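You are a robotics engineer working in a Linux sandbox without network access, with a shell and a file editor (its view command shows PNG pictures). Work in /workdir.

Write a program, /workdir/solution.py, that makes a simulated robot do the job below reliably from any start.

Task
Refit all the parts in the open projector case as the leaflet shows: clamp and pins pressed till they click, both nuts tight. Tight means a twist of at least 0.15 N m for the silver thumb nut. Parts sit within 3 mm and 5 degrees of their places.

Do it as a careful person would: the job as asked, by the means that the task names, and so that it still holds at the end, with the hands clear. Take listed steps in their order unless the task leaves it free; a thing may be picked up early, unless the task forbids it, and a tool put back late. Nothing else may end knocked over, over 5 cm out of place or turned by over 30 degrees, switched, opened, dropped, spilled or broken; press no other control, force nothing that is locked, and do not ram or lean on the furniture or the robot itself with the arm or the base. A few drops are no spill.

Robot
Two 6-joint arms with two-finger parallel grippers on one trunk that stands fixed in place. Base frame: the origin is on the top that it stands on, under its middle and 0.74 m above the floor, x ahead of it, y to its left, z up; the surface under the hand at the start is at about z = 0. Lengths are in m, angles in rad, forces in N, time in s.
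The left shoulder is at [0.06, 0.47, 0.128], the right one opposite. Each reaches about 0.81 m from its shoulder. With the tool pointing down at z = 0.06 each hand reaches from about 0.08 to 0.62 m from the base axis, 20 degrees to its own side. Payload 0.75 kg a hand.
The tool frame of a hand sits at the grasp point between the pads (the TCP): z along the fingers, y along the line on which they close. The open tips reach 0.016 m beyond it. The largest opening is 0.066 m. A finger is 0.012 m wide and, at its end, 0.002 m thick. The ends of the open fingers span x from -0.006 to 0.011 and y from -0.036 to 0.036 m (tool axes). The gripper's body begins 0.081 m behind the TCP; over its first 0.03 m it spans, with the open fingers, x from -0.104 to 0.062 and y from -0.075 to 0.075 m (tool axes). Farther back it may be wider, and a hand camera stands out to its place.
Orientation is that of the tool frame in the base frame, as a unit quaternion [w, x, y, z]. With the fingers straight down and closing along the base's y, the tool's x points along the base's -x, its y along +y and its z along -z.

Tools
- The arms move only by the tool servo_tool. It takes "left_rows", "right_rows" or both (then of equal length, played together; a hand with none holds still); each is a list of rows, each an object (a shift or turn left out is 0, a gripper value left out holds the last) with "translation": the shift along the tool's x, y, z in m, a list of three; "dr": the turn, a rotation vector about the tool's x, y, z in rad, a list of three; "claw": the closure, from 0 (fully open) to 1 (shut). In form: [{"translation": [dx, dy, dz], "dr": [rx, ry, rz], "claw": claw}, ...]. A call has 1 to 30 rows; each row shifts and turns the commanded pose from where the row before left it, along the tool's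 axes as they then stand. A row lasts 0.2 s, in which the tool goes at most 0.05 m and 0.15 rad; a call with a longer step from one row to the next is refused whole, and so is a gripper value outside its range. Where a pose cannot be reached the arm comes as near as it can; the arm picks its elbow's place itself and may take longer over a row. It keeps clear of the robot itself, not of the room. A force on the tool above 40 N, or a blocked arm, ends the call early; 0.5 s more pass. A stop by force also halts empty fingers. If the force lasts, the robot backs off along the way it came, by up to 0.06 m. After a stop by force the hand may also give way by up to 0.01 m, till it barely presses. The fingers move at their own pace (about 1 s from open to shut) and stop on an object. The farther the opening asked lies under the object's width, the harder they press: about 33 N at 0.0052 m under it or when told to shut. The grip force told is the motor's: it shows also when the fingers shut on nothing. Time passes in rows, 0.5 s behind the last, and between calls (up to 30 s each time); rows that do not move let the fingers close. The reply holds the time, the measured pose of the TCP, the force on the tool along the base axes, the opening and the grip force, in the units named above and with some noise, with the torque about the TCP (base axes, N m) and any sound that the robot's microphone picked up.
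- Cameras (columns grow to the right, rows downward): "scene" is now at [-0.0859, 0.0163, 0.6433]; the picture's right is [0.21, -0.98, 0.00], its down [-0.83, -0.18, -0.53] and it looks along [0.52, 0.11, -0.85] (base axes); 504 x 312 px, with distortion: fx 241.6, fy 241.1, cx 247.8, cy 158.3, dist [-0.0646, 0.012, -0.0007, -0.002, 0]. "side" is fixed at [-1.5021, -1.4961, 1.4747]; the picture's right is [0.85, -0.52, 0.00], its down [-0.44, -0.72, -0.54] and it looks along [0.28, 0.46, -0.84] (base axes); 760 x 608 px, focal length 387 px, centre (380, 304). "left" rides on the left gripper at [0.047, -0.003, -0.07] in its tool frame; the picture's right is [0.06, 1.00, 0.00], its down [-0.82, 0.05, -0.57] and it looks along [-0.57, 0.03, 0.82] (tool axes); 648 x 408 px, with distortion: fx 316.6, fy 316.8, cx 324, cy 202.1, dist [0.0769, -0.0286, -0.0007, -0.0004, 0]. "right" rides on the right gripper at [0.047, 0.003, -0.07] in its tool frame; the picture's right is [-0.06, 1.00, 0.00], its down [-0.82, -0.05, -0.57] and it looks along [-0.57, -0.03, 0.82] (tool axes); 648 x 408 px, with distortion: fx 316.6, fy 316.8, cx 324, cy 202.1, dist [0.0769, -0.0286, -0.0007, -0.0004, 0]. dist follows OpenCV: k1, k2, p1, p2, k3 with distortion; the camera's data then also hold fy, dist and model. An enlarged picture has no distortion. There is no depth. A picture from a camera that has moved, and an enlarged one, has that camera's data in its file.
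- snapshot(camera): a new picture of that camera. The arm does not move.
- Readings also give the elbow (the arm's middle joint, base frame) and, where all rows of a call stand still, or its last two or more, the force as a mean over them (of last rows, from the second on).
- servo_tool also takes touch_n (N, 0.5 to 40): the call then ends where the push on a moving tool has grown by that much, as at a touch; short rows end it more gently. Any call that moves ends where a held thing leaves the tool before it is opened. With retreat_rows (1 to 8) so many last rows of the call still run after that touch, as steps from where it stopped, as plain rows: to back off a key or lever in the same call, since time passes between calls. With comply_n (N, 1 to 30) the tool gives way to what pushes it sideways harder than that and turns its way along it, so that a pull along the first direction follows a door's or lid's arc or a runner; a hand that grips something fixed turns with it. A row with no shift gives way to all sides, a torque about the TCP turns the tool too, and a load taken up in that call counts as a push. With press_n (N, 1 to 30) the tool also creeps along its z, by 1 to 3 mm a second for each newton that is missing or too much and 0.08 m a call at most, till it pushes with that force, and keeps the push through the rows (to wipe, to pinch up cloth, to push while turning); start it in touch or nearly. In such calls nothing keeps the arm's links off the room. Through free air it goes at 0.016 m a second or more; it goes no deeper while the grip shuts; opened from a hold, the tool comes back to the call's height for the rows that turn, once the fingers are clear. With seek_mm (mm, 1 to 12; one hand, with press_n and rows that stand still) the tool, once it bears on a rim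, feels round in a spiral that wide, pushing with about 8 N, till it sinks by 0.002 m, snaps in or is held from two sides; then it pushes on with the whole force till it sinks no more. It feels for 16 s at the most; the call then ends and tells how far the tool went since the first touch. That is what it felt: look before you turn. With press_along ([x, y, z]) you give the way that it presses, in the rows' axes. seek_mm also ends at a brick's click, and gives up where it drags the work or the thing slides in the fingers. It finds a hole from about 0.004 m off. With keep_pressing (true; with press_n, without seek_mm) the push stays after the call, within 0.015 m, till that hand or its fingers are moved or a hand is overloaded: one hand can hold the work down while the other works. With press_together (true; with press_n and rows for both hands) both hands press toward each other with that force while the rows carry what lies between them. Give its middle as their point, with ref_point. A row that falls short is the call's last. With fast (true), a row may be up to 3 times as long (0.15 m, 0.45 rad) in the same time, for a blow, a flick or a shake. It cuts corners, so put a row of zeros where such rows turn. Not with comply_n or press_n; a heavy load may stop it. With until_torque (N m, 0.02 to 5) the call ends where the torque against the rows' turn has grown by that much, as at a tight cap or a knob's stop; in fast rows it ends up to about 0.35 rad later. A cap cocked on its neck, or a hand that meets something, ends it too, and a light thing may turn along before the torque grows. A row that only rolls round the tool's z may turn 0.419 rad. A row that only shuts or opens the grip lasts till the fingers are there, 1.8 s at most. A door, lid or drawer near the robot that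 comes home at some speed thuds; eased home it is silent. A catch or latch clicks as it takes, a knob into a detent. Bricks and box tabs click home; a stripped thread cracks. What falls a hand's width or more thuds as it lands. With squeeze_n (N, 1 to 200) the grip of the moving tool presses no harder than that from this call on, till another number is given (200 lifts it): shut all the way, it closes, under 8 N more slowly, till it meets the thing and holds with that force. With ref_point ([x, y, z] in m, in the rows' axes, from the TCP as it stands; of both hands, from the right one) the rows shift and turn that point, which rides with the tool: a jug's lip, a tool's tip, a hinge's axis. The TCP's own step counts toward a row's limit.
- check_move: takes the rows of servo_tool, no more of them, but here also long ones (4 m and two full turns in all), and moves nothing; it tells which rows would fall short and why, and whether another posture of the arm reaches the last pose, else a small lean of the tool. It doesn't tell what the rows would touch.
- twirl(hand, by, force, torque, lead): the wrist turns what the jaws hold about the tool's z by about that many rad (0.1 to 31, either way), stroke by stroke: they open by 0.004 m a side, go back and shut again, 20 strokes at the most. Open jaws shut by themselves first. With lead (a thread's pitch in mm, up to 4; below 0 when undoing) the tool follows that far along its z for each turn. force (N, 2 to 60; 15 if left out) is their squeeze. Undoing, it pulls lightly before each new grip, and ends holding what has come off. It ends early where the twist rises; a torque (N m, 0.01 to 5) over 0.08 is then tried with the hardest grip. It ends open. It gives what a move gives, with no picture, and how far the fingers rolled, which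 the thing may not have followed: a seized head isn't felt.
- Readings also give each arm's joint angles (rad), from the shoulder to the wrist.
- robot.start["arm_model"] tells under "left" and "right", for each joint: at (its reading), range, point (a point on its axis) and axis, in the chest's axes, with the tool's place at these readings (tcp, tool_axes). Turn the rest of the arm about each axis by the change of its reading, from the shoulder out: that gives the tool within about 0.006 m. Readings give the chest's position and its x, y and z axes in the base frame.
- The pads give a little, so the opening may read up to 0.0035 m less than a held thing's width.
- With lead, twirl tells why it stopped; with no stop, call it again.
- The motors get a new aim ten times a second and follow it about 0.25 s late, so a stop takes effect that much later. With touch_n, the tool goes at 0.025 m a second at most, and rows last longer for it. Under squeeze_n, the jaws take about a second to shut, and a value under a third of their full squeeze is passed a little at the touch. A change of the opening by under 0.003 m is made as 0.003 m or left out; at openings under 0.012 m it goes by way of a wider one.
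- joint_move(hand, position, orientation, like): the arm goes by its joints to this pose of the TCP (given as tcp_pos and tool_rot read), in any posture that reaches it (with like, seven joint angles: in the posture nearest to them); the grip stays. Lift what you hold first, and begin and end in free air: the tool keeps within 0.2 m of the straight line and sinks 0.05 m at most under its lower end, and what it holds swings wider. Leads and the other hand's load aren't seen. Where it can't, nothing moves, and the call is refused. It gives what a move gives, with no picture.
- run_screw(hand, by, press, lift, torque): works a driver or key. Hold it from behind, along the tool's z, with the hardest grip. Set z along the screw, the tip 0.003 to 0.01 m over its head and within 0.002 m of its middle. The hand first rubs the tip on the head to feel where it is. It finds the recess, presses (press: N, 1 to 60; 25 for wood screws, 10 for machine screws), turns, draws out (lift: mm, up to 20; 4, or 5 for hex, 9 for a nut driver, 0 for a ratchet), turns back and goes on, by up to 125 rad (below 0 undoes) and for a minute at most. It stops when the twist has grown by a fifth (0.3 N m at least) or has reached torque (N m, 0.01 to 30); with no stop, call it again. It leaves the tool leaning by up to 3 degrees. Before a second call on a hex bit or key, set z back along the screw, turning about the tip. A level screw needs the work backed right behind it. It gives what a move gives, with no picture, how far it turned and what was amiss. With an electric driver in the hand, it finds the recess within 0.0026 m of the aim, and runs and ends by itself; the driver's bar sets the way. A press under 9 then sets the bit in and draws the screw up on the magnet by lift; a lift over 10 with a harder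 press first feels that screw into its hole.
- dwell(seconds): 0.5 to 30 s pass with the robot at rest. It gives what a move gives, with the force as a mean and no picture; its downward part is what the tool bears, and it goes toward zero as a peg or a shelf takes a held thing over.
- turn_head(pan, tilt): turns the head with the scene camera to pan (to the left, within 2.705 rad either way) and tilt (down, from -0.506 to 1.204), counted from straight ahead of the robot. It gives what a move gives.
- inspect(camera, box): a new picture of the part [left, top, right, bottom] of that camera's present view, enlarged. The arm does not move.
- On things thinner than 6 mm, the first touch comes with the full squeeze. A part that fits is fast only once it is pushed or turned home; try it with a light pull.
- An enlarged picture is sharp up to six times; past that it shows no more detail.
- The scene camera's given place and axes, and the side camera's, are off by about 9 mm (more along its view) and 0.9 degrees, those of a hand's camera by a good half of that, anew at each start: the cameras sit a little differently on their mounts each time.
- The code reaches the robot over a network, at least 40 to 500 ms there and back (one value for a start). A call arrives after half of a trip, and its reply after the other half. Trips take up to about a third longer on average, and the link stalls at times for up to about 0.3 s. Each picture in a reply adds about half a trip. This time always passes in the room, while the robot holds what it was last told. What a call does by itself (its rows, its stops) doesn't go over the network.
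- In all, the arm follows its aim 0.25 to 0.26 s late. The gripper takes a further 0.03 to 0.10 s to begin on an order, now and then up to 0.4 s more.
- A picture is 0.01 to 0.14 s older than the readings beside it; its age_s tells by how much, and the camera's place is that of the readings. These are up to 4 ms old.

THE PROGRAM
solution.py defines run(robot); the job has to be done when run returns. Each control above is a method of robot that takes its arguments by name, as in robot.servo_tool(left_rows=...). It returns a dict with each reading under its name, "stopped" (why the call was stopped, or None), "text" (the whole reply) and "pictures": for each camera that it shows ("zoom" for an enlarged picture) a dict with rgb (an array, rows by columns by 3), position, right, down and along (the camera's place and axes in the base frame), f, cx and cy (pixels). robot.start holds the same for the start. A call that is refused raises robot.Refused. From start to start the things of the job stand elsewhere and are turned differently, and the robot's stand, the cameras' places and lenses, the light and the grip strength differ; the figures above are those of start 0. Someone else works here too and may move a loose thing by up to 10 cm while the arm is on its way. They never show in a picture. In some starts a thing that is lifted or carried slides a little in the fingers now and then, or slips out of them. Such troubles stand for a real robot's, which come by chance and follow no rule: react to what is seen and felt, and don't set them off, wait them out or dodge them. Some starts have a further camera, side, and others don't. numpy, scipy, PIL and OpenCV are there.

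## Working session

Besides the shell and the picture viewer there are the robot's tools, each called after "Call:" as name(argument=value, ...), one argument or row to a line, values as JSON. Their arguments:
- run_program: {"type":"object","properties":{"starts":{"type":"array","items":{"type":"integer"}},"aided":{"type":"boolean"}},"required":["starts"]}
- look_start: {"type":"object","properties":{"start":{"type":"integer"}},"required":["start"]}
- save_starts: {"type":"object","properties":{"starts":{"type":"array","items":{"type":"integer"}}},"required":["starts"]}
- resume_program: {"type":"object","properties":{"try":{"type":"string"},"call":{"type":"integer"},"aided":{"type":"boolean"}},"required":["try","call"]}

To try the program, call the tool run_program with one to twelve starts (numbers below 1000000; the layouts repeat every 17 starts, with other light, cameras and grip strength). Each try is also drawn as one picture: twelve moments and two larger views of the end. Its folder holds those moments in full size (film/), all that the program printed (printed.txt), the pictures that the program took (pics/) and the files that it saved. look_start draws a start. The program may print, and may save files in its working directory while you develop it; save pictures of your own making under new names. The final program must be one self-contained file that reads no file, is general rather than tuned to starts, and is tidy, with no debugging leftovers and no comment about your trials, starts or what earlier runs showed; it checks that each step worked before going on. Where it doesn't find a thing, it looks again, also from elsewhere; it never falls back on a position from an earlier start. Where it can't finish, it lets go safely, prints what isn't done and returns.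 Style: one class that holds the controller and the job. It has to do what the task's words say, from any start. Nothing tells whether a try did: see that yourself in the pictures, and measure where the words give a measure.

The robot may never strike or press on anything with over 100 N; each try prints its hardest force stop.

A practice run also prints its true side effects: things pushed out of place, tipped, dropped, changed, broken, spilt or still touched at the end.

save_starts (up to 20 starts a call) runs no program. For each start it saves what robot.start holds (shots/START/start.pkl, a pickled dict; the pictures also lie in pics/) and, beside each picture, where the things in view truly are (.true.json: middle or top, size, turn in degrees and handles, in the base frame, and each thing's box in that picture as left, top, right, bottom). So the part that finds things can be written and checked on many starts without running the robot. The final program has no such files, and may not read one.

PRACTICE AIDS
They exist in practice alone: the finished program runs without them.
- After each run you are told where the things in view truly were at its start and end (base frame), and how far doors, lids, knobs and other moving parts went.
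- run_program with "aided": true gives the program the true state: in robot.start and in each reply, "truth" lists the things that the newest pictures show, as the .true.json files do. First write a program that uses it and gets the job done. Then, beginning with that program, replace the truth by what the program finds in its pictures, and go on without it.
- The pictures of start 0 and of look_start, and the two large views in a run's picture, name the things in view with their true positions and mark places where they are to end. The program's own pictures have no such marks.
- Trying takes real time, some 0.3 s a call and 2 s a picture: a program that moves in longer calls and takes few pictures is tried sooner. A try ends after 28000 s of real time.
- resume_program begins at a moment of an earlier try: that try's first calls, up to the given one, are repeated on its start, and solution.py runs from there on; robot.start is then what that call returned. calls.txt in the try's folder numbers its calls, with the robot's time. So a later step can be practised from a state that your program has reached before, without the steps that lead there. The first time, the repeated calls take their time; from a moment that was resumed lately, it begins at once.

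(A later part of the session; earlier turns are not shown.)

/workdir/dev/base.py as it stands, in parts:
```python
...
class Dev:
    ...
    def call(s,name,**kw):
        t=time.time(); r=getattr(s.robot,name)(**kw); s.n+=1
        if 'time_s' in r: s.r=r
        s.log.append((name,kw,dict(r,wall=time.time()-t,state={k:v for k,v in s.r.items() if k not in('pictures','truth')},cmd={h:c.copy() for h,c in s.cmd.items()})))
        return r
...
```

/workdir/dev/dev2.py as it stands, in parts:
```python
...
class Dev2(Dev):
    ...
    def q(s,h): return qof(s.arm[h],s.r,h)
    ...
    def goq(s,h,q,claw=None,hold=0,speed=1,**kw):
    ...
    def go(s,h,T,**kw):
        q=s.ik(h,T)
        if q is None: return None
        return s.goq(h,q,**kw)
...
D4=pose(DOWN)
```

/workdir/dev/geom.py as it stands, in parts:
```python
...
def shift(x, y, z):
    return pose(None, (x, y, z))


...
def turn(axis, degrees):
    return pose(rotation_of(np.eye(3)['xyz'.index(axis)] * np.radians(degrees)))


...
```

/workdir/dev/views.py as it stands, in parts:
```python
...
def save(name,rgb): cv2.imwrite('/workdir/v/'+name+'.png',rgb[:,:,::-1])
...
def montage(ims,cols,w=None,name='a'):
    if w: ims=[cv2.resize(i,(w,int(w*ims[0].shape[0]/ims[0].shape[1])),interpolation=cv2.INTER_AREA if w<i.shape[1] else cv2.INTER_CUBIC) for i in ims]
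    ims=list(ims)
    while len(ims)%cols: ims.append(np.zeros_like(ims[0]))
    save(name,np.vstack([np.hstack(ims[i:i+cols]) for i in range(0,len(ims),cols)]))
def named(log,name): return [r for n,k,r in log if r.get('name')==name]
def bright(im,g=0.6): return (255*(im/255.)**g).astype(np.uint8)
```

View /workdir/v/a.png

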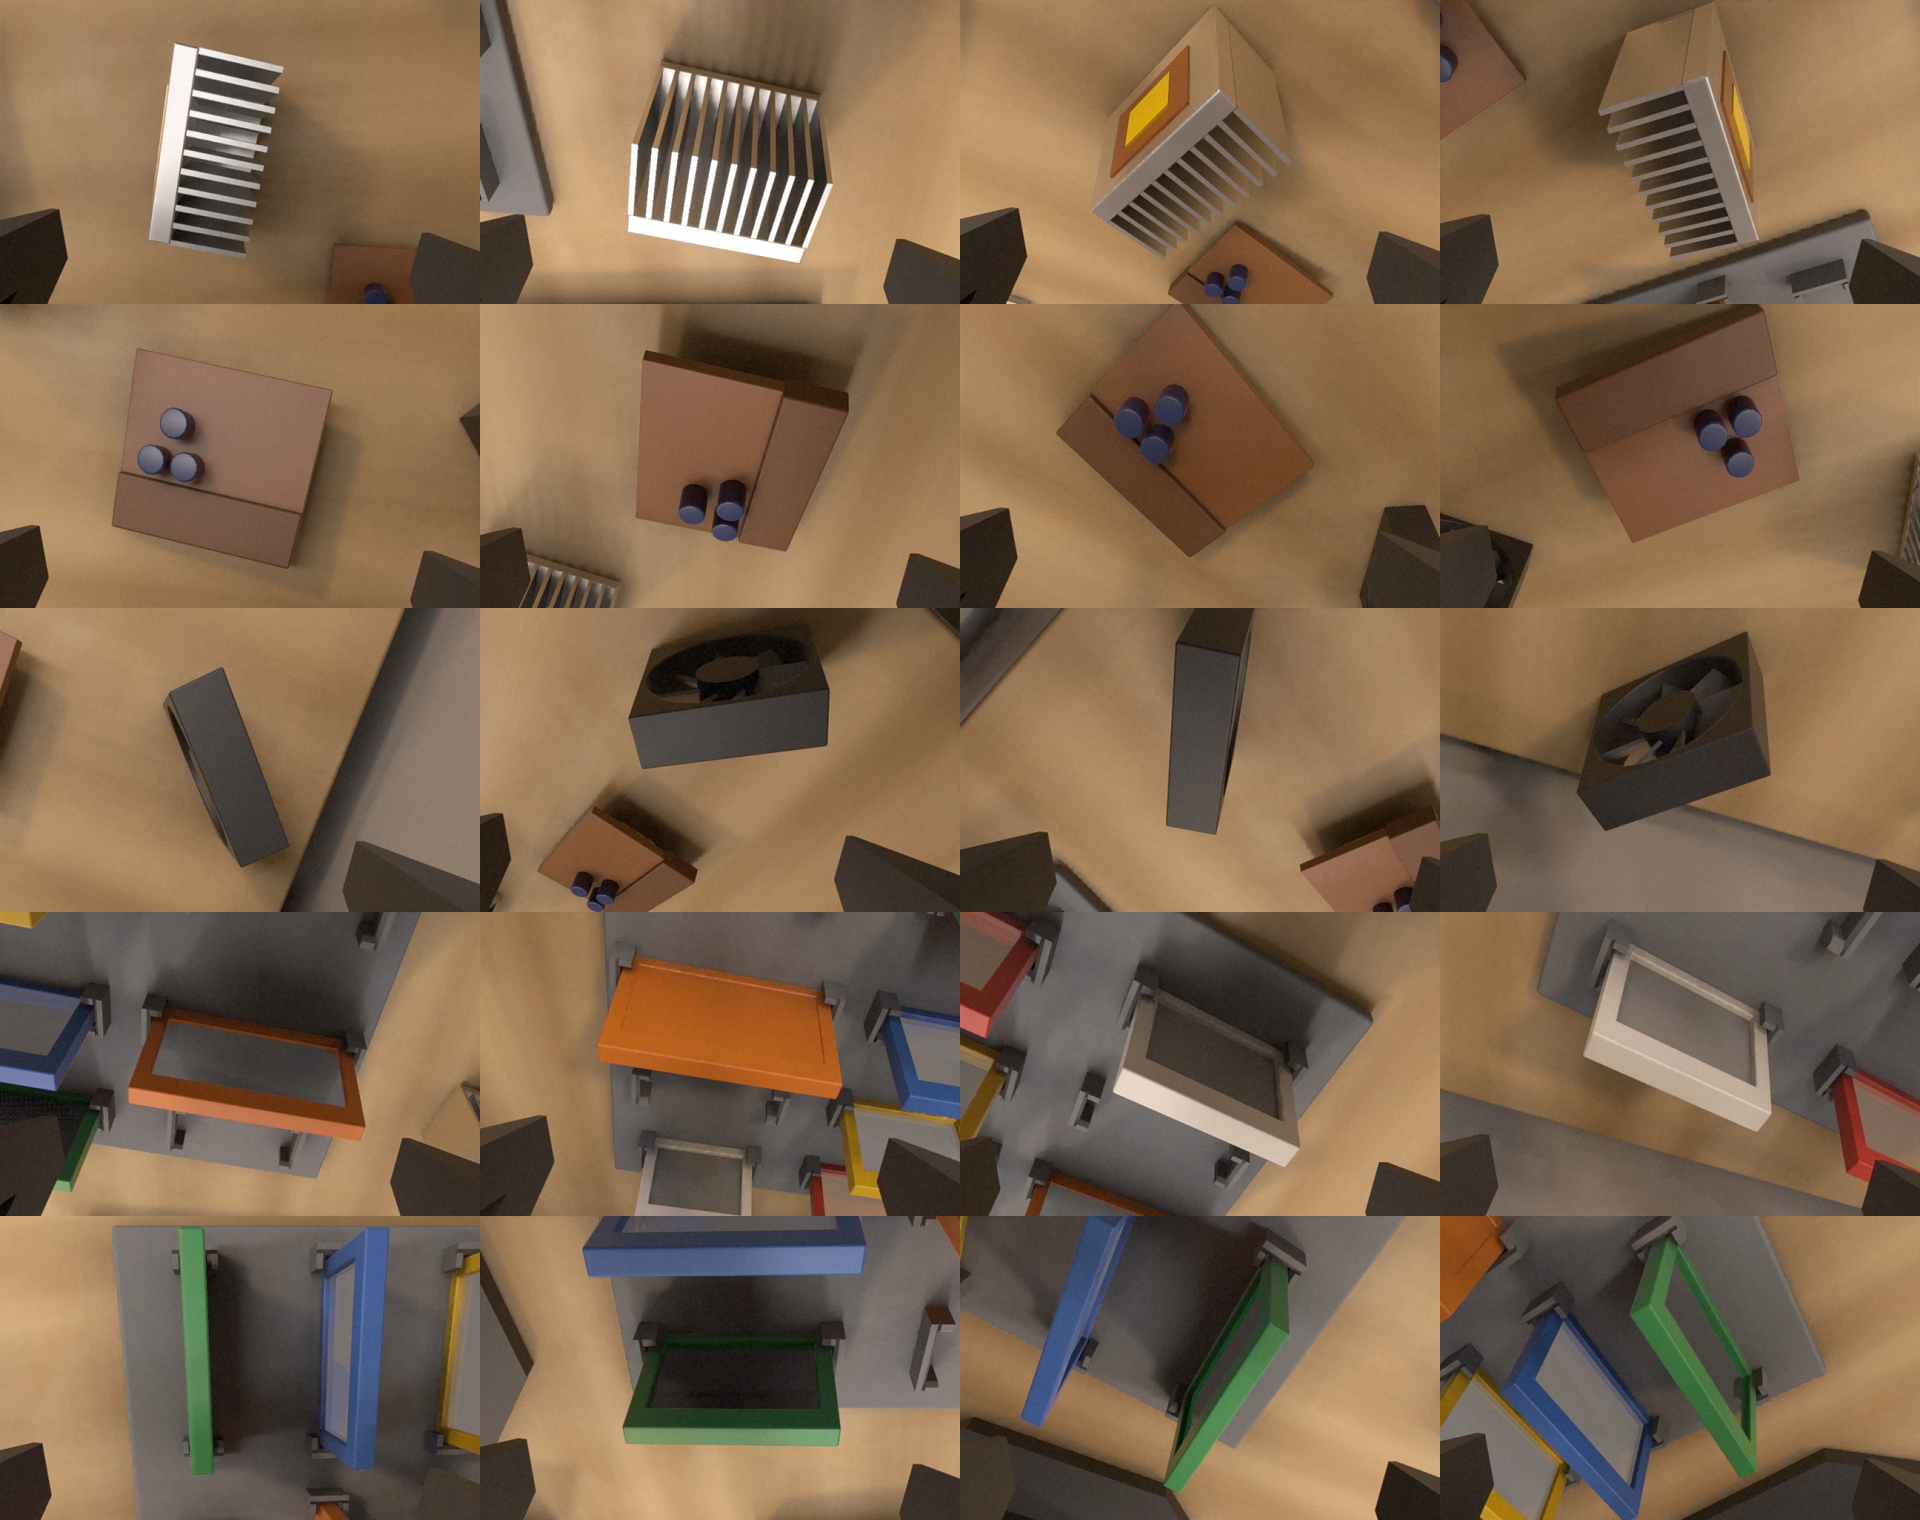

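View /workdir/v/b.png

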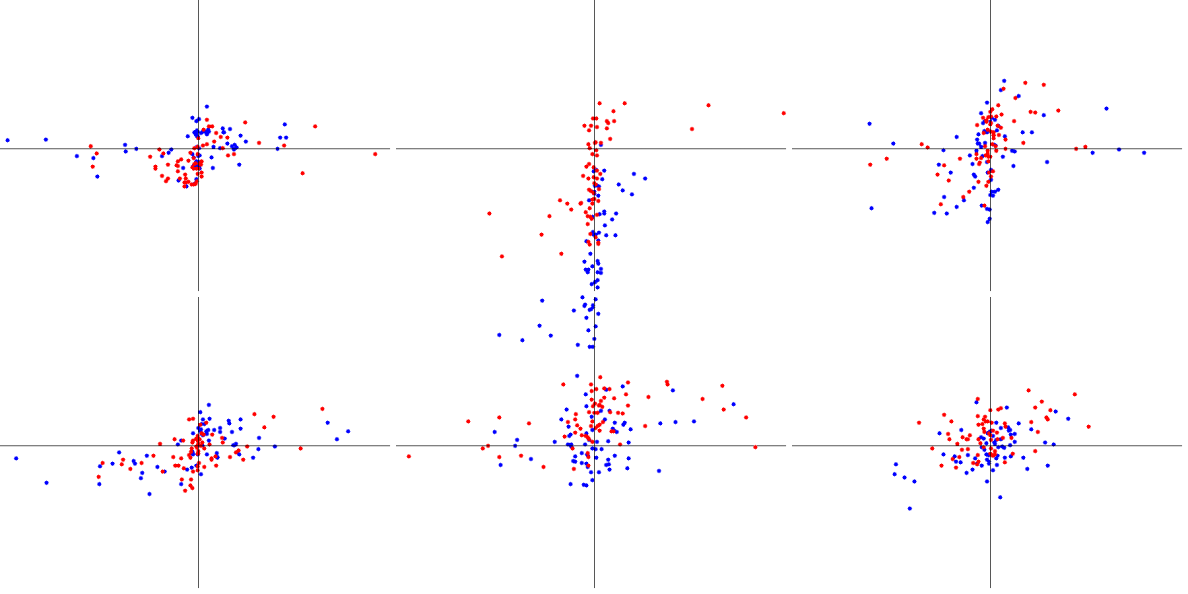

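```bash
cd /workdir/dev; python3 -c "
from views import *
log=pickle.load(open('../runs/007_start6/log.pkl','rb'))
def g(n,ii): 
    l=named(log,n); print(n,len(l)); return [bright(l[i]['pictures']['zoom']['rgb'],.75) for i in ii if i<len(l)]
montage(g('barrel',(0,2,5,7))+g('clamp',(0,1,3,4))+g('nut',(0,2))+g('speaker',(0,1))+g('pin',(0,2,5,7))+g('cover',(0,3))+g('main',(0,2)),4,480)
"
cd ..; cat > solution.py <<'E'
import sys; sys.path.insert(0,'/workdir/dev')
from dev2 import *
def run(robot):
    d=Dev2(robot)
    try: job(d)
    finally: d.save()
def job(d):
    d.go('left',shift(350,170,200)@D4); q=d.qc['left'].copy()
    for j in range(6):
        for s in [1]*8+[-1]*16+[1]*8:
            q[j]+=np.radians(0.2)*s; d.goq('left',q.copy()); d.log[-1][2]['name']='fric'
    # the left gripper seen by the right camera
    d.go('left',shift(330,110,200)@D4)
    T=shift(340,-130,250)@turn('z',90)@D4@turn('y',-35)
    print(d.go('right',T,hold=2) is not None)
    for yaw,tilt,claw in ((0,0,0),(-45,0,0),(-90,0,0),(-135,0,0),(-180,0,0),(-90,0,0.5),(-90,0,1),(-90,-30,0),(-90,30,0),(0,0,0),(45,0,0),(90,0,0)):
        if d.go('left',shift(330,110,200)@turn('z',yaw)@D4@turn('y',tilt),claw=claw,hold=5):
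            d.call('inspect',camera='right',box=[160,0,488,206]); d.log[-1][2]['name']='grip'
            d.call('inspect',camera='right',box=[160,150,488,356]); d.log[-1][2]['name']='grip2'
E
```

```text
barrel 8
clamp 5
nut 8
speaker 2
pin 8
cover 5
main 8
```

View /workdir/v/a.png

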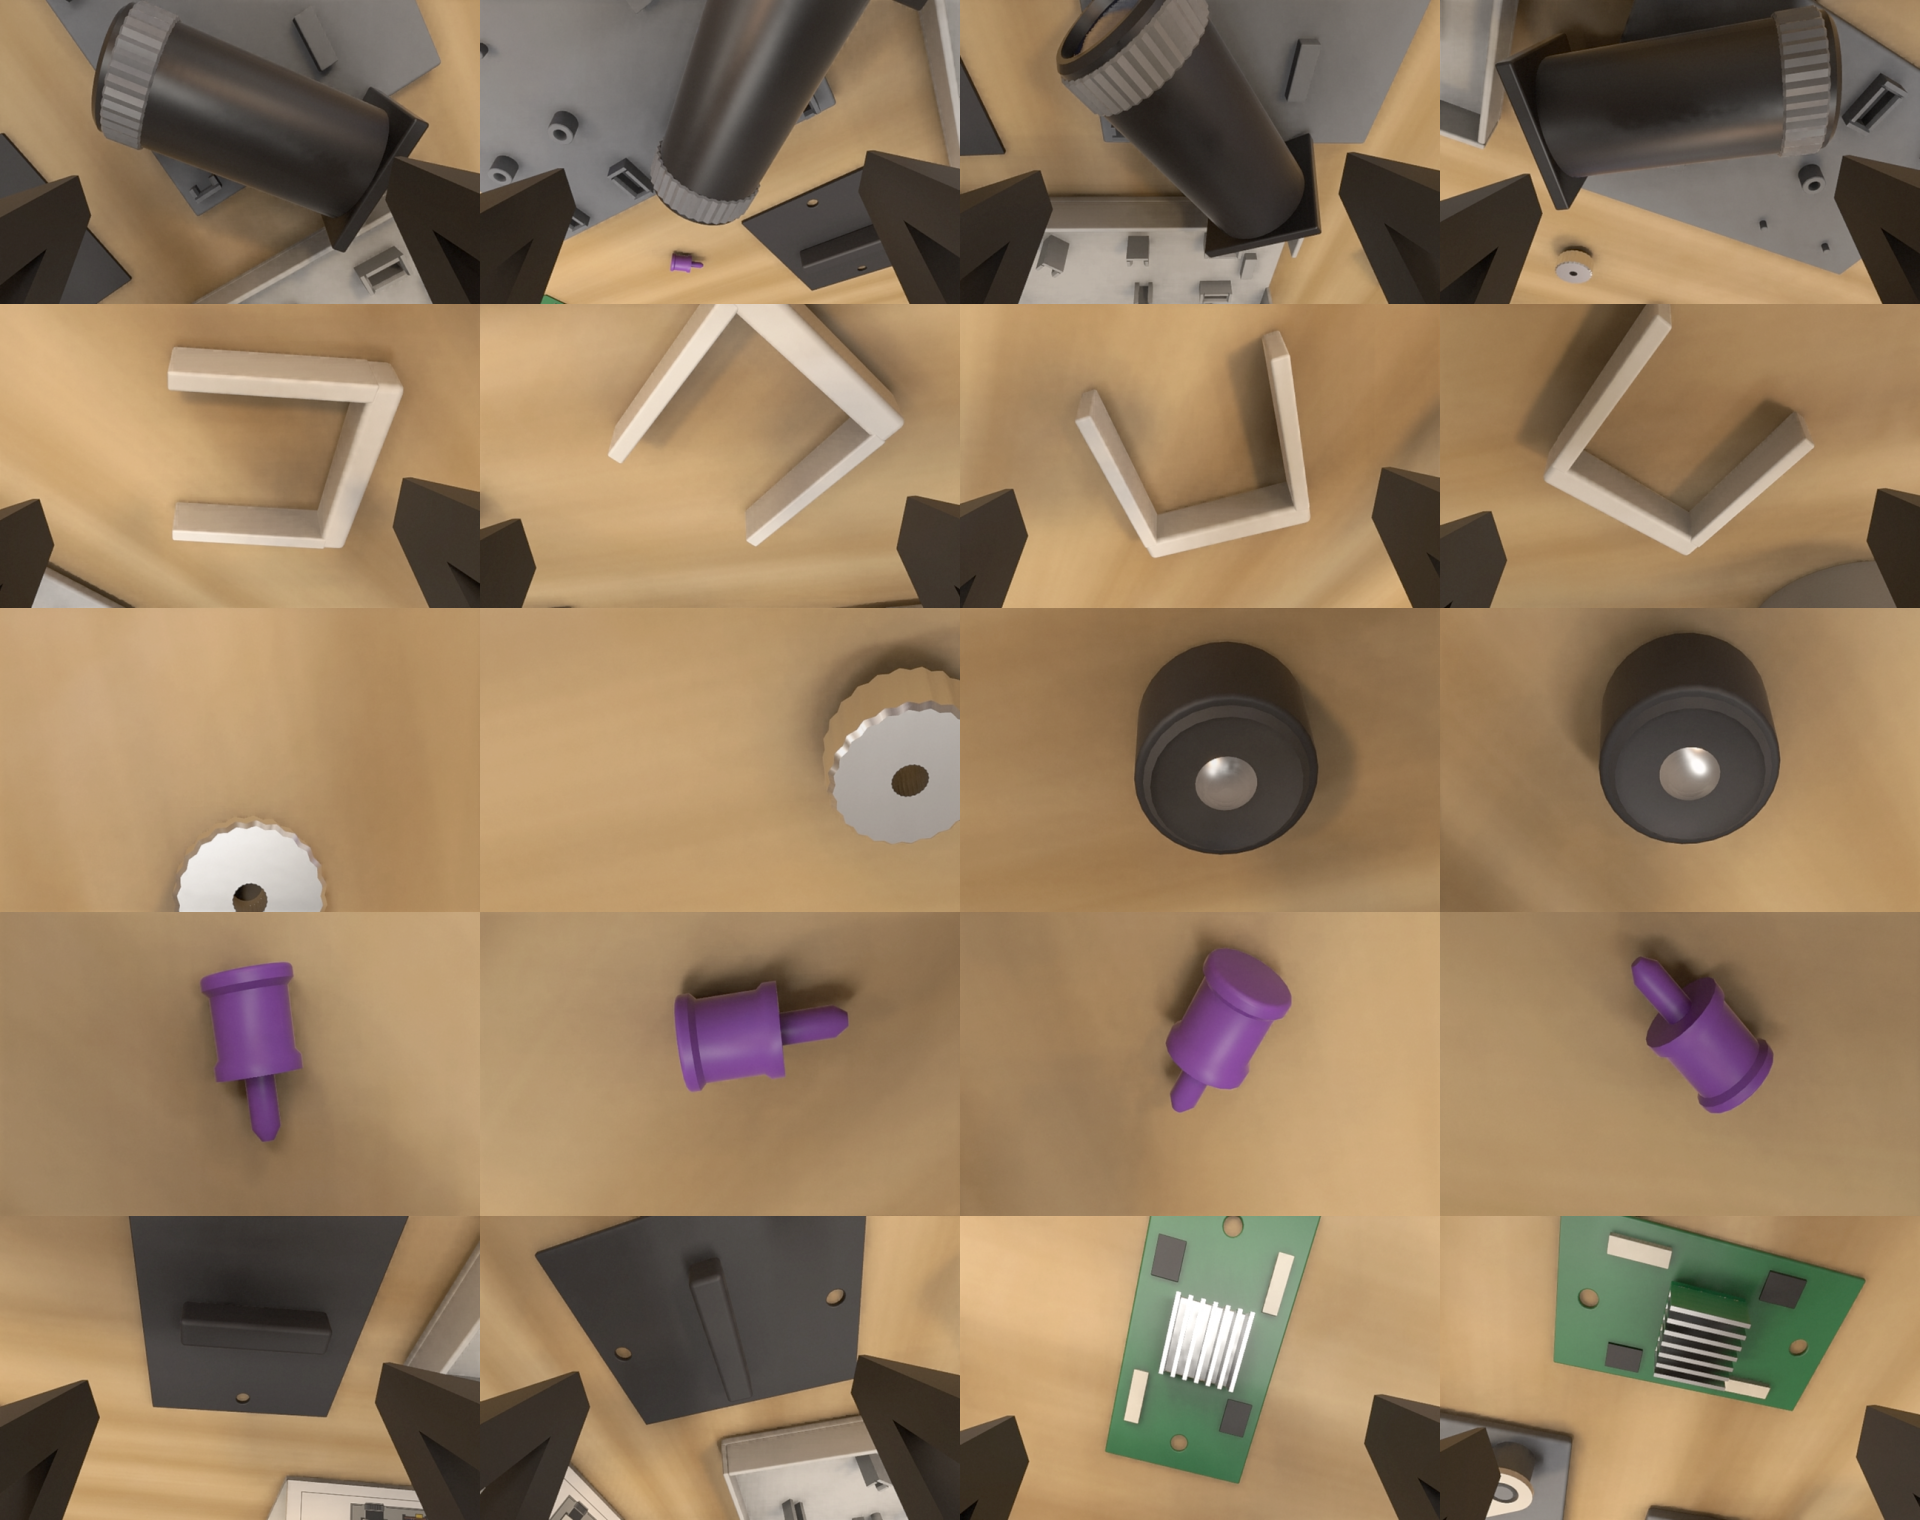

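Call:
run_program(
  starts=[6],
  aided=true,
)

```text
start 6: the program ran to its end; ended at 226 s after 228 calls; force stops 0; side effects: none; picture: runs/008_start6/film.png
truly, at the start (base frame, m): open projector case middle [0.35, 0.17, 0.038], turned -90.0 degrees; blue fresnel lens middle [0.245, 0.473, 0.034], turned -98.0 degrees; red heat glass middle [0.257, 0.56, 0.034], turned -98.0 degrees; green picture panel middle [0.239, 0.43, 0.034], turned -98.0 degrees; yellow fresnel lens middle [0.251, 0.517, 0.034], turned -98.0 degrees; orange folding mirror middle [0.33, 0.462, 0.034], turned -98.0 degrees; white air filter middle [0.342, 0.549, 0.033], turned -98.0 degrees; cooling fan middle [0.496, 0.585, 0.025], turned -48.0 degrees; brown power board middle [0.504, 0.486, 0.01], turned 84.0 degrees; finned lamp block middle [0.438, 0.418, 0.025], turned -106.0 degrees; light funnel middle [0.109, 0.324, 0.024], turned 82.0 degrees; lens barrel middle [0.294, -0.057, 0.035], turned 36.0 degrees; optics cover middle [0.451, -0.064, 0.01], turned 93.0 degrees; green main board middle [0.436, -0.343, 0.009], turned -179.0 degrees; round speaker middle [0.519, 0.146, 0.012], turned -115.0 degrees; round speaker middle [0.628, -0.232, 0.012], turned -17.0 degrees
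truly, at the end (base frame, m): open projector case middle [0.35, 0.17, 0.038], turned -90.0 degrees; blue fresnel lens middle [0.245, 0.473, 0.034], turned -98.0 degrees; red heat glass middle [0.257, 0.56, 0.034], turned -98.0 degrees; green picture panel middle [0.239, 0.43, 0.034], turned -98.0 degrees; yellow fresnel lens middle [0.251, 0.517, 0.034], turned -98.0 degrees; orange folding mirror middle [0.33, 0.462, 0.034], turned -98.0 degrees; white air filter middle [0.342, 0.549, 0.033], turned -98.0 degrees; cooling fan middle [0.496, 0.585, 0.025], turned -48.0 degrees; brown power board middle [0.504, 0.486, 0.01], turned 84.0 degrees; finned lamp block middle [0.438, 0.418, 0.025], turned -106.0 degrees; light funnel middle [0.109, 0.324, 0.024], turned 82.0 degrees; lens barrel middle [0.294, -0.057, 0.035], turned 36.0 degrees; optics cover middle [0.451, -0.064, 0.01], turned 93.0 degrees; green main board middle [0.436, -0.343, 0.009], turned -179.0 degrees; round speaker middle [0.519, 0.146, 0.012], turned -115.0 degrees; round speaker middle [0.628, -0.232, 0.012], turned -17.0 degrees
True
```

```bash
cd /workdir; ls; ls dev runs; wc -l dev/*.py; cat dev/geom.py
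```

```text
dev
pics
runs
shots
solution.py
start0
v
dev:
__pycache__
base.py
bundle.py
casefit.pkl
casemodel.py
dev2.py
geom.py
kin.py
scenecam.pkl
t1.py
t2.py
t3.py
t4.py
t5.py
t6.py
t7.py
t8.py
views.py
vision.py

runs:
002_start6
003_start6
004_start6
005_start6
006_start6
007_start6
008_start6
   60 dev/base.py
   44 dev/bundle.py
   39 dev/casemodel.py
   35 dev/dev2.py
  152 dev/geom.py
   71 dev/kin.py
   24 dev/t1.py
    8 dev/t2.py
   23 dev/t3.py
   27 dev/t4.py
   12 dev/t5.py
   30 dev/t6.py
   25 dev/t7.py
   18 dev/t8.py
   45 dev/views.py
  219 dev/vision.py
  832 total
import itertools
from types import SimpleNamespace as Record

import cv2
import numpy as np
from scipy.spatial import ConvexHull, cKDTree
from scipy.spatial.transform import Rotation


# ---------------------------------------------------------------- rigid motions

def pose(rotation=None, place=(0, 0, 0)):
    T = np.eye(4)
    if rotation is not None:
        T[:3, :3] = rotation
    T[:3, 3] = place
    return T


def shift(x, y, z):
    return pose(None, (x, y, z))


def rotation_of(vector):
    return cv2.Rodrigues(np.array(vector, float))[0]


def vector_of(rotation):
    return Rotation.from_matrix(rotation).as_rotvec()


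def turn(axis, degrees):
    return pose(rotation_of(np.eye(3)['xyz'.index(axis)] * np.radians(degrees)))


def inverse(T):
    return pose(T[:3, :3].T, -T[:3, :3].T @ T[:3, 3])


def apply(T, points):
    return np.asarray(points, float) @ T[:3, :3].T + T[:3, 3]


def nudge(step):
    """The motion for a step of six numbers: shift, then rotation vector."""
    return pose(rotation_of(step[3:]), step[:3])


def step_of(T):
    return np.r_[T[:3, 3], vector_of(T[:3, :3])]


def skew(v):
    return np.array([[0, -v[2], v[1]], [v[2], 0, -v[0]], [-v[1], v[0], 0]])


def adjoint(T):
    """Maps a small step in the frame T to the same step in the frame that T is given in."""
    R = T[:3, :3]
    return np.block([[R, skew(T[:3, 3]) @ R], [np.zeros((3, 3)), R]])


def spread(mm, degrees):
    """Covariance of a pose from the deviations of its shift and turn."""
    return np.diag(np.r_[np.broadcast_to(mm, 3), np.radians(np.broadcast_to(degrees, 3))] ** 2.0)


def unit(v):
    v = np.asarray(v, float)
    return v / (np.linalg.norm(v, axis=-1, keepdims=True) + 1e-12)


def angle(A, B):
    """Degrees between two orientations."""
    return np.degrees(np.arccos(np.clip((np.trace(A[:3, :3].T @ B[:3, :3]) - 1) / 2, -1, 1)))


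# ---------------------------------------------------------------- shapes
# A shape is a list of closed pieces, each (corners, faces, colour).

def loft(rings, colour, closed=False):
    """Skins rings that have equally many corners."""
    n, count = len(rings[0]), len(rings)
    faces = [[k * n + i, k * n + (i + 1) % n, (k + 1) % count * n + (i + 1) % n, (k + 1) % count * n + i]
             for k in range(count if closed else count - 1) for i in range(n)]
    if not closed:
        faces += [list(range(n))[::-1], list(range((count - 1) * n, count * n))]
    return [(np.concatenate(rings).astype(float), faces, colour)]


def prism(outline, axis, low, high, colour):
    """An outline in the two other axes, drawn out along one."""
    return loft([np.insert(np.array(outline, float), 'xyz'.index(axis), v, 1) for v in (low, high)], colour)


def box(x0, x1, y0, y1, z0, z1, colour):
    return prism([(x0, y0), (x1, y0), (x1, y1), (x0, y1)], 'z', z0, z1, colour)


def lathe(profile, colour, centre=(0, 0), axis='z', hollow=False, sides=24):
    """A profile of (radius, height) pairs, turned about an axis."""
    a = np.arange(sides) * 2 * np.pi / sides
    circle = np.c_[np.cos(a), np.sin(a)]
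    return loft([np.insert(circle * r + centre, 'xyz'.index(axis), h, 1) for r, h in profile], colour, hollow)


def rod(radius, low, high, colour, centre=(0, 0), axis='z', sides=24):
    return lathe([(radius, low), (radius, high)], colour, centre, axis, False, sides)


def tube(inner, outer, low, high, colour, centre=(0, 0), axis='z', sides=24):
    return lathe([(inner, low), (outer, low), (outer, high), (inner, high)], colour, centre, axis, True, sides)


def moved(shape, T):
    return [(apply(T, corners), faces, colour) for corners, faces, colour in shape]


def mirrored(shape, axis):
    """The shape and its mirror image."""
    return shape + moved(shape, np.diag(1.0 - 2 * (np.arange(4) == 'xyz'.index(axis))))


def build(shape, spacing=1.0):
    """Makes a model of a shape: its faces, and points along its edges."""
    corners, faces, normals, colours, edges = [], [], [], [], []
    for points, polygons, colour in shape:
        base = sum(map(len, corners))
        areas = np.array([np.cross(points[p], np.roll(points[p], -1, 0)).sum(0) for p in polygons])
        outward = np.sign(sum(a @ points[p[0]] for a, p in zip(areas, polygons)))
        open_edges = {}
        for polygon, area in zip(polygons, areas):
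            for i, j in zip(polygon, polygon[1:] + polygon[:1]):
                other = open_edges.setdefault((min(i, j), max(i, j)), len(faces))
                if other != len(faces):
                    edges.append((base + i, base + j, other, len(faces)))
            faces.append(np.array(polygon) + base)
            normals.append(unit(area * outward))
            colours.append(colour)
        corners.append(points)
    corners, normals, edges = np.concatenate(corners), np.array(normals), np.array(edges)
    along = corners[edges[:, 1]] - corners[edges[:, 0]]
    counts = np.maximum(1, np.round(np.linalg.norm(along, axis=1) / spacing)).astype(int)
    which = np.repeat(np.arange(len(edges)), counts)
    share = (np.arange(len(which)) - np.repeat(np.cumsum(counts) - counts, counts) + 0.5) / counts[which]
    sides = edges[which, 2:]
    return Record(shape=shape, corners=corners, faces=faces, normals=normals, colours=np.array(colours, float),
                  anchors=corners[[f[0] for f in faces]], flat=np.concatenate(faces),
                  starts=np.cumsum([0] + [len(f) for f in faces[:-1]]),
                  points=corners[edges[which, 0]] + along[which] * share[:, None], tangents=unit(along)[which],
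                  sides=sides, sharp=(normals[sides[:, 0]] * normals[sides[:, 1]]).sum(1) < 0.91,
                  ends=edges[which, :2], share=share)
```

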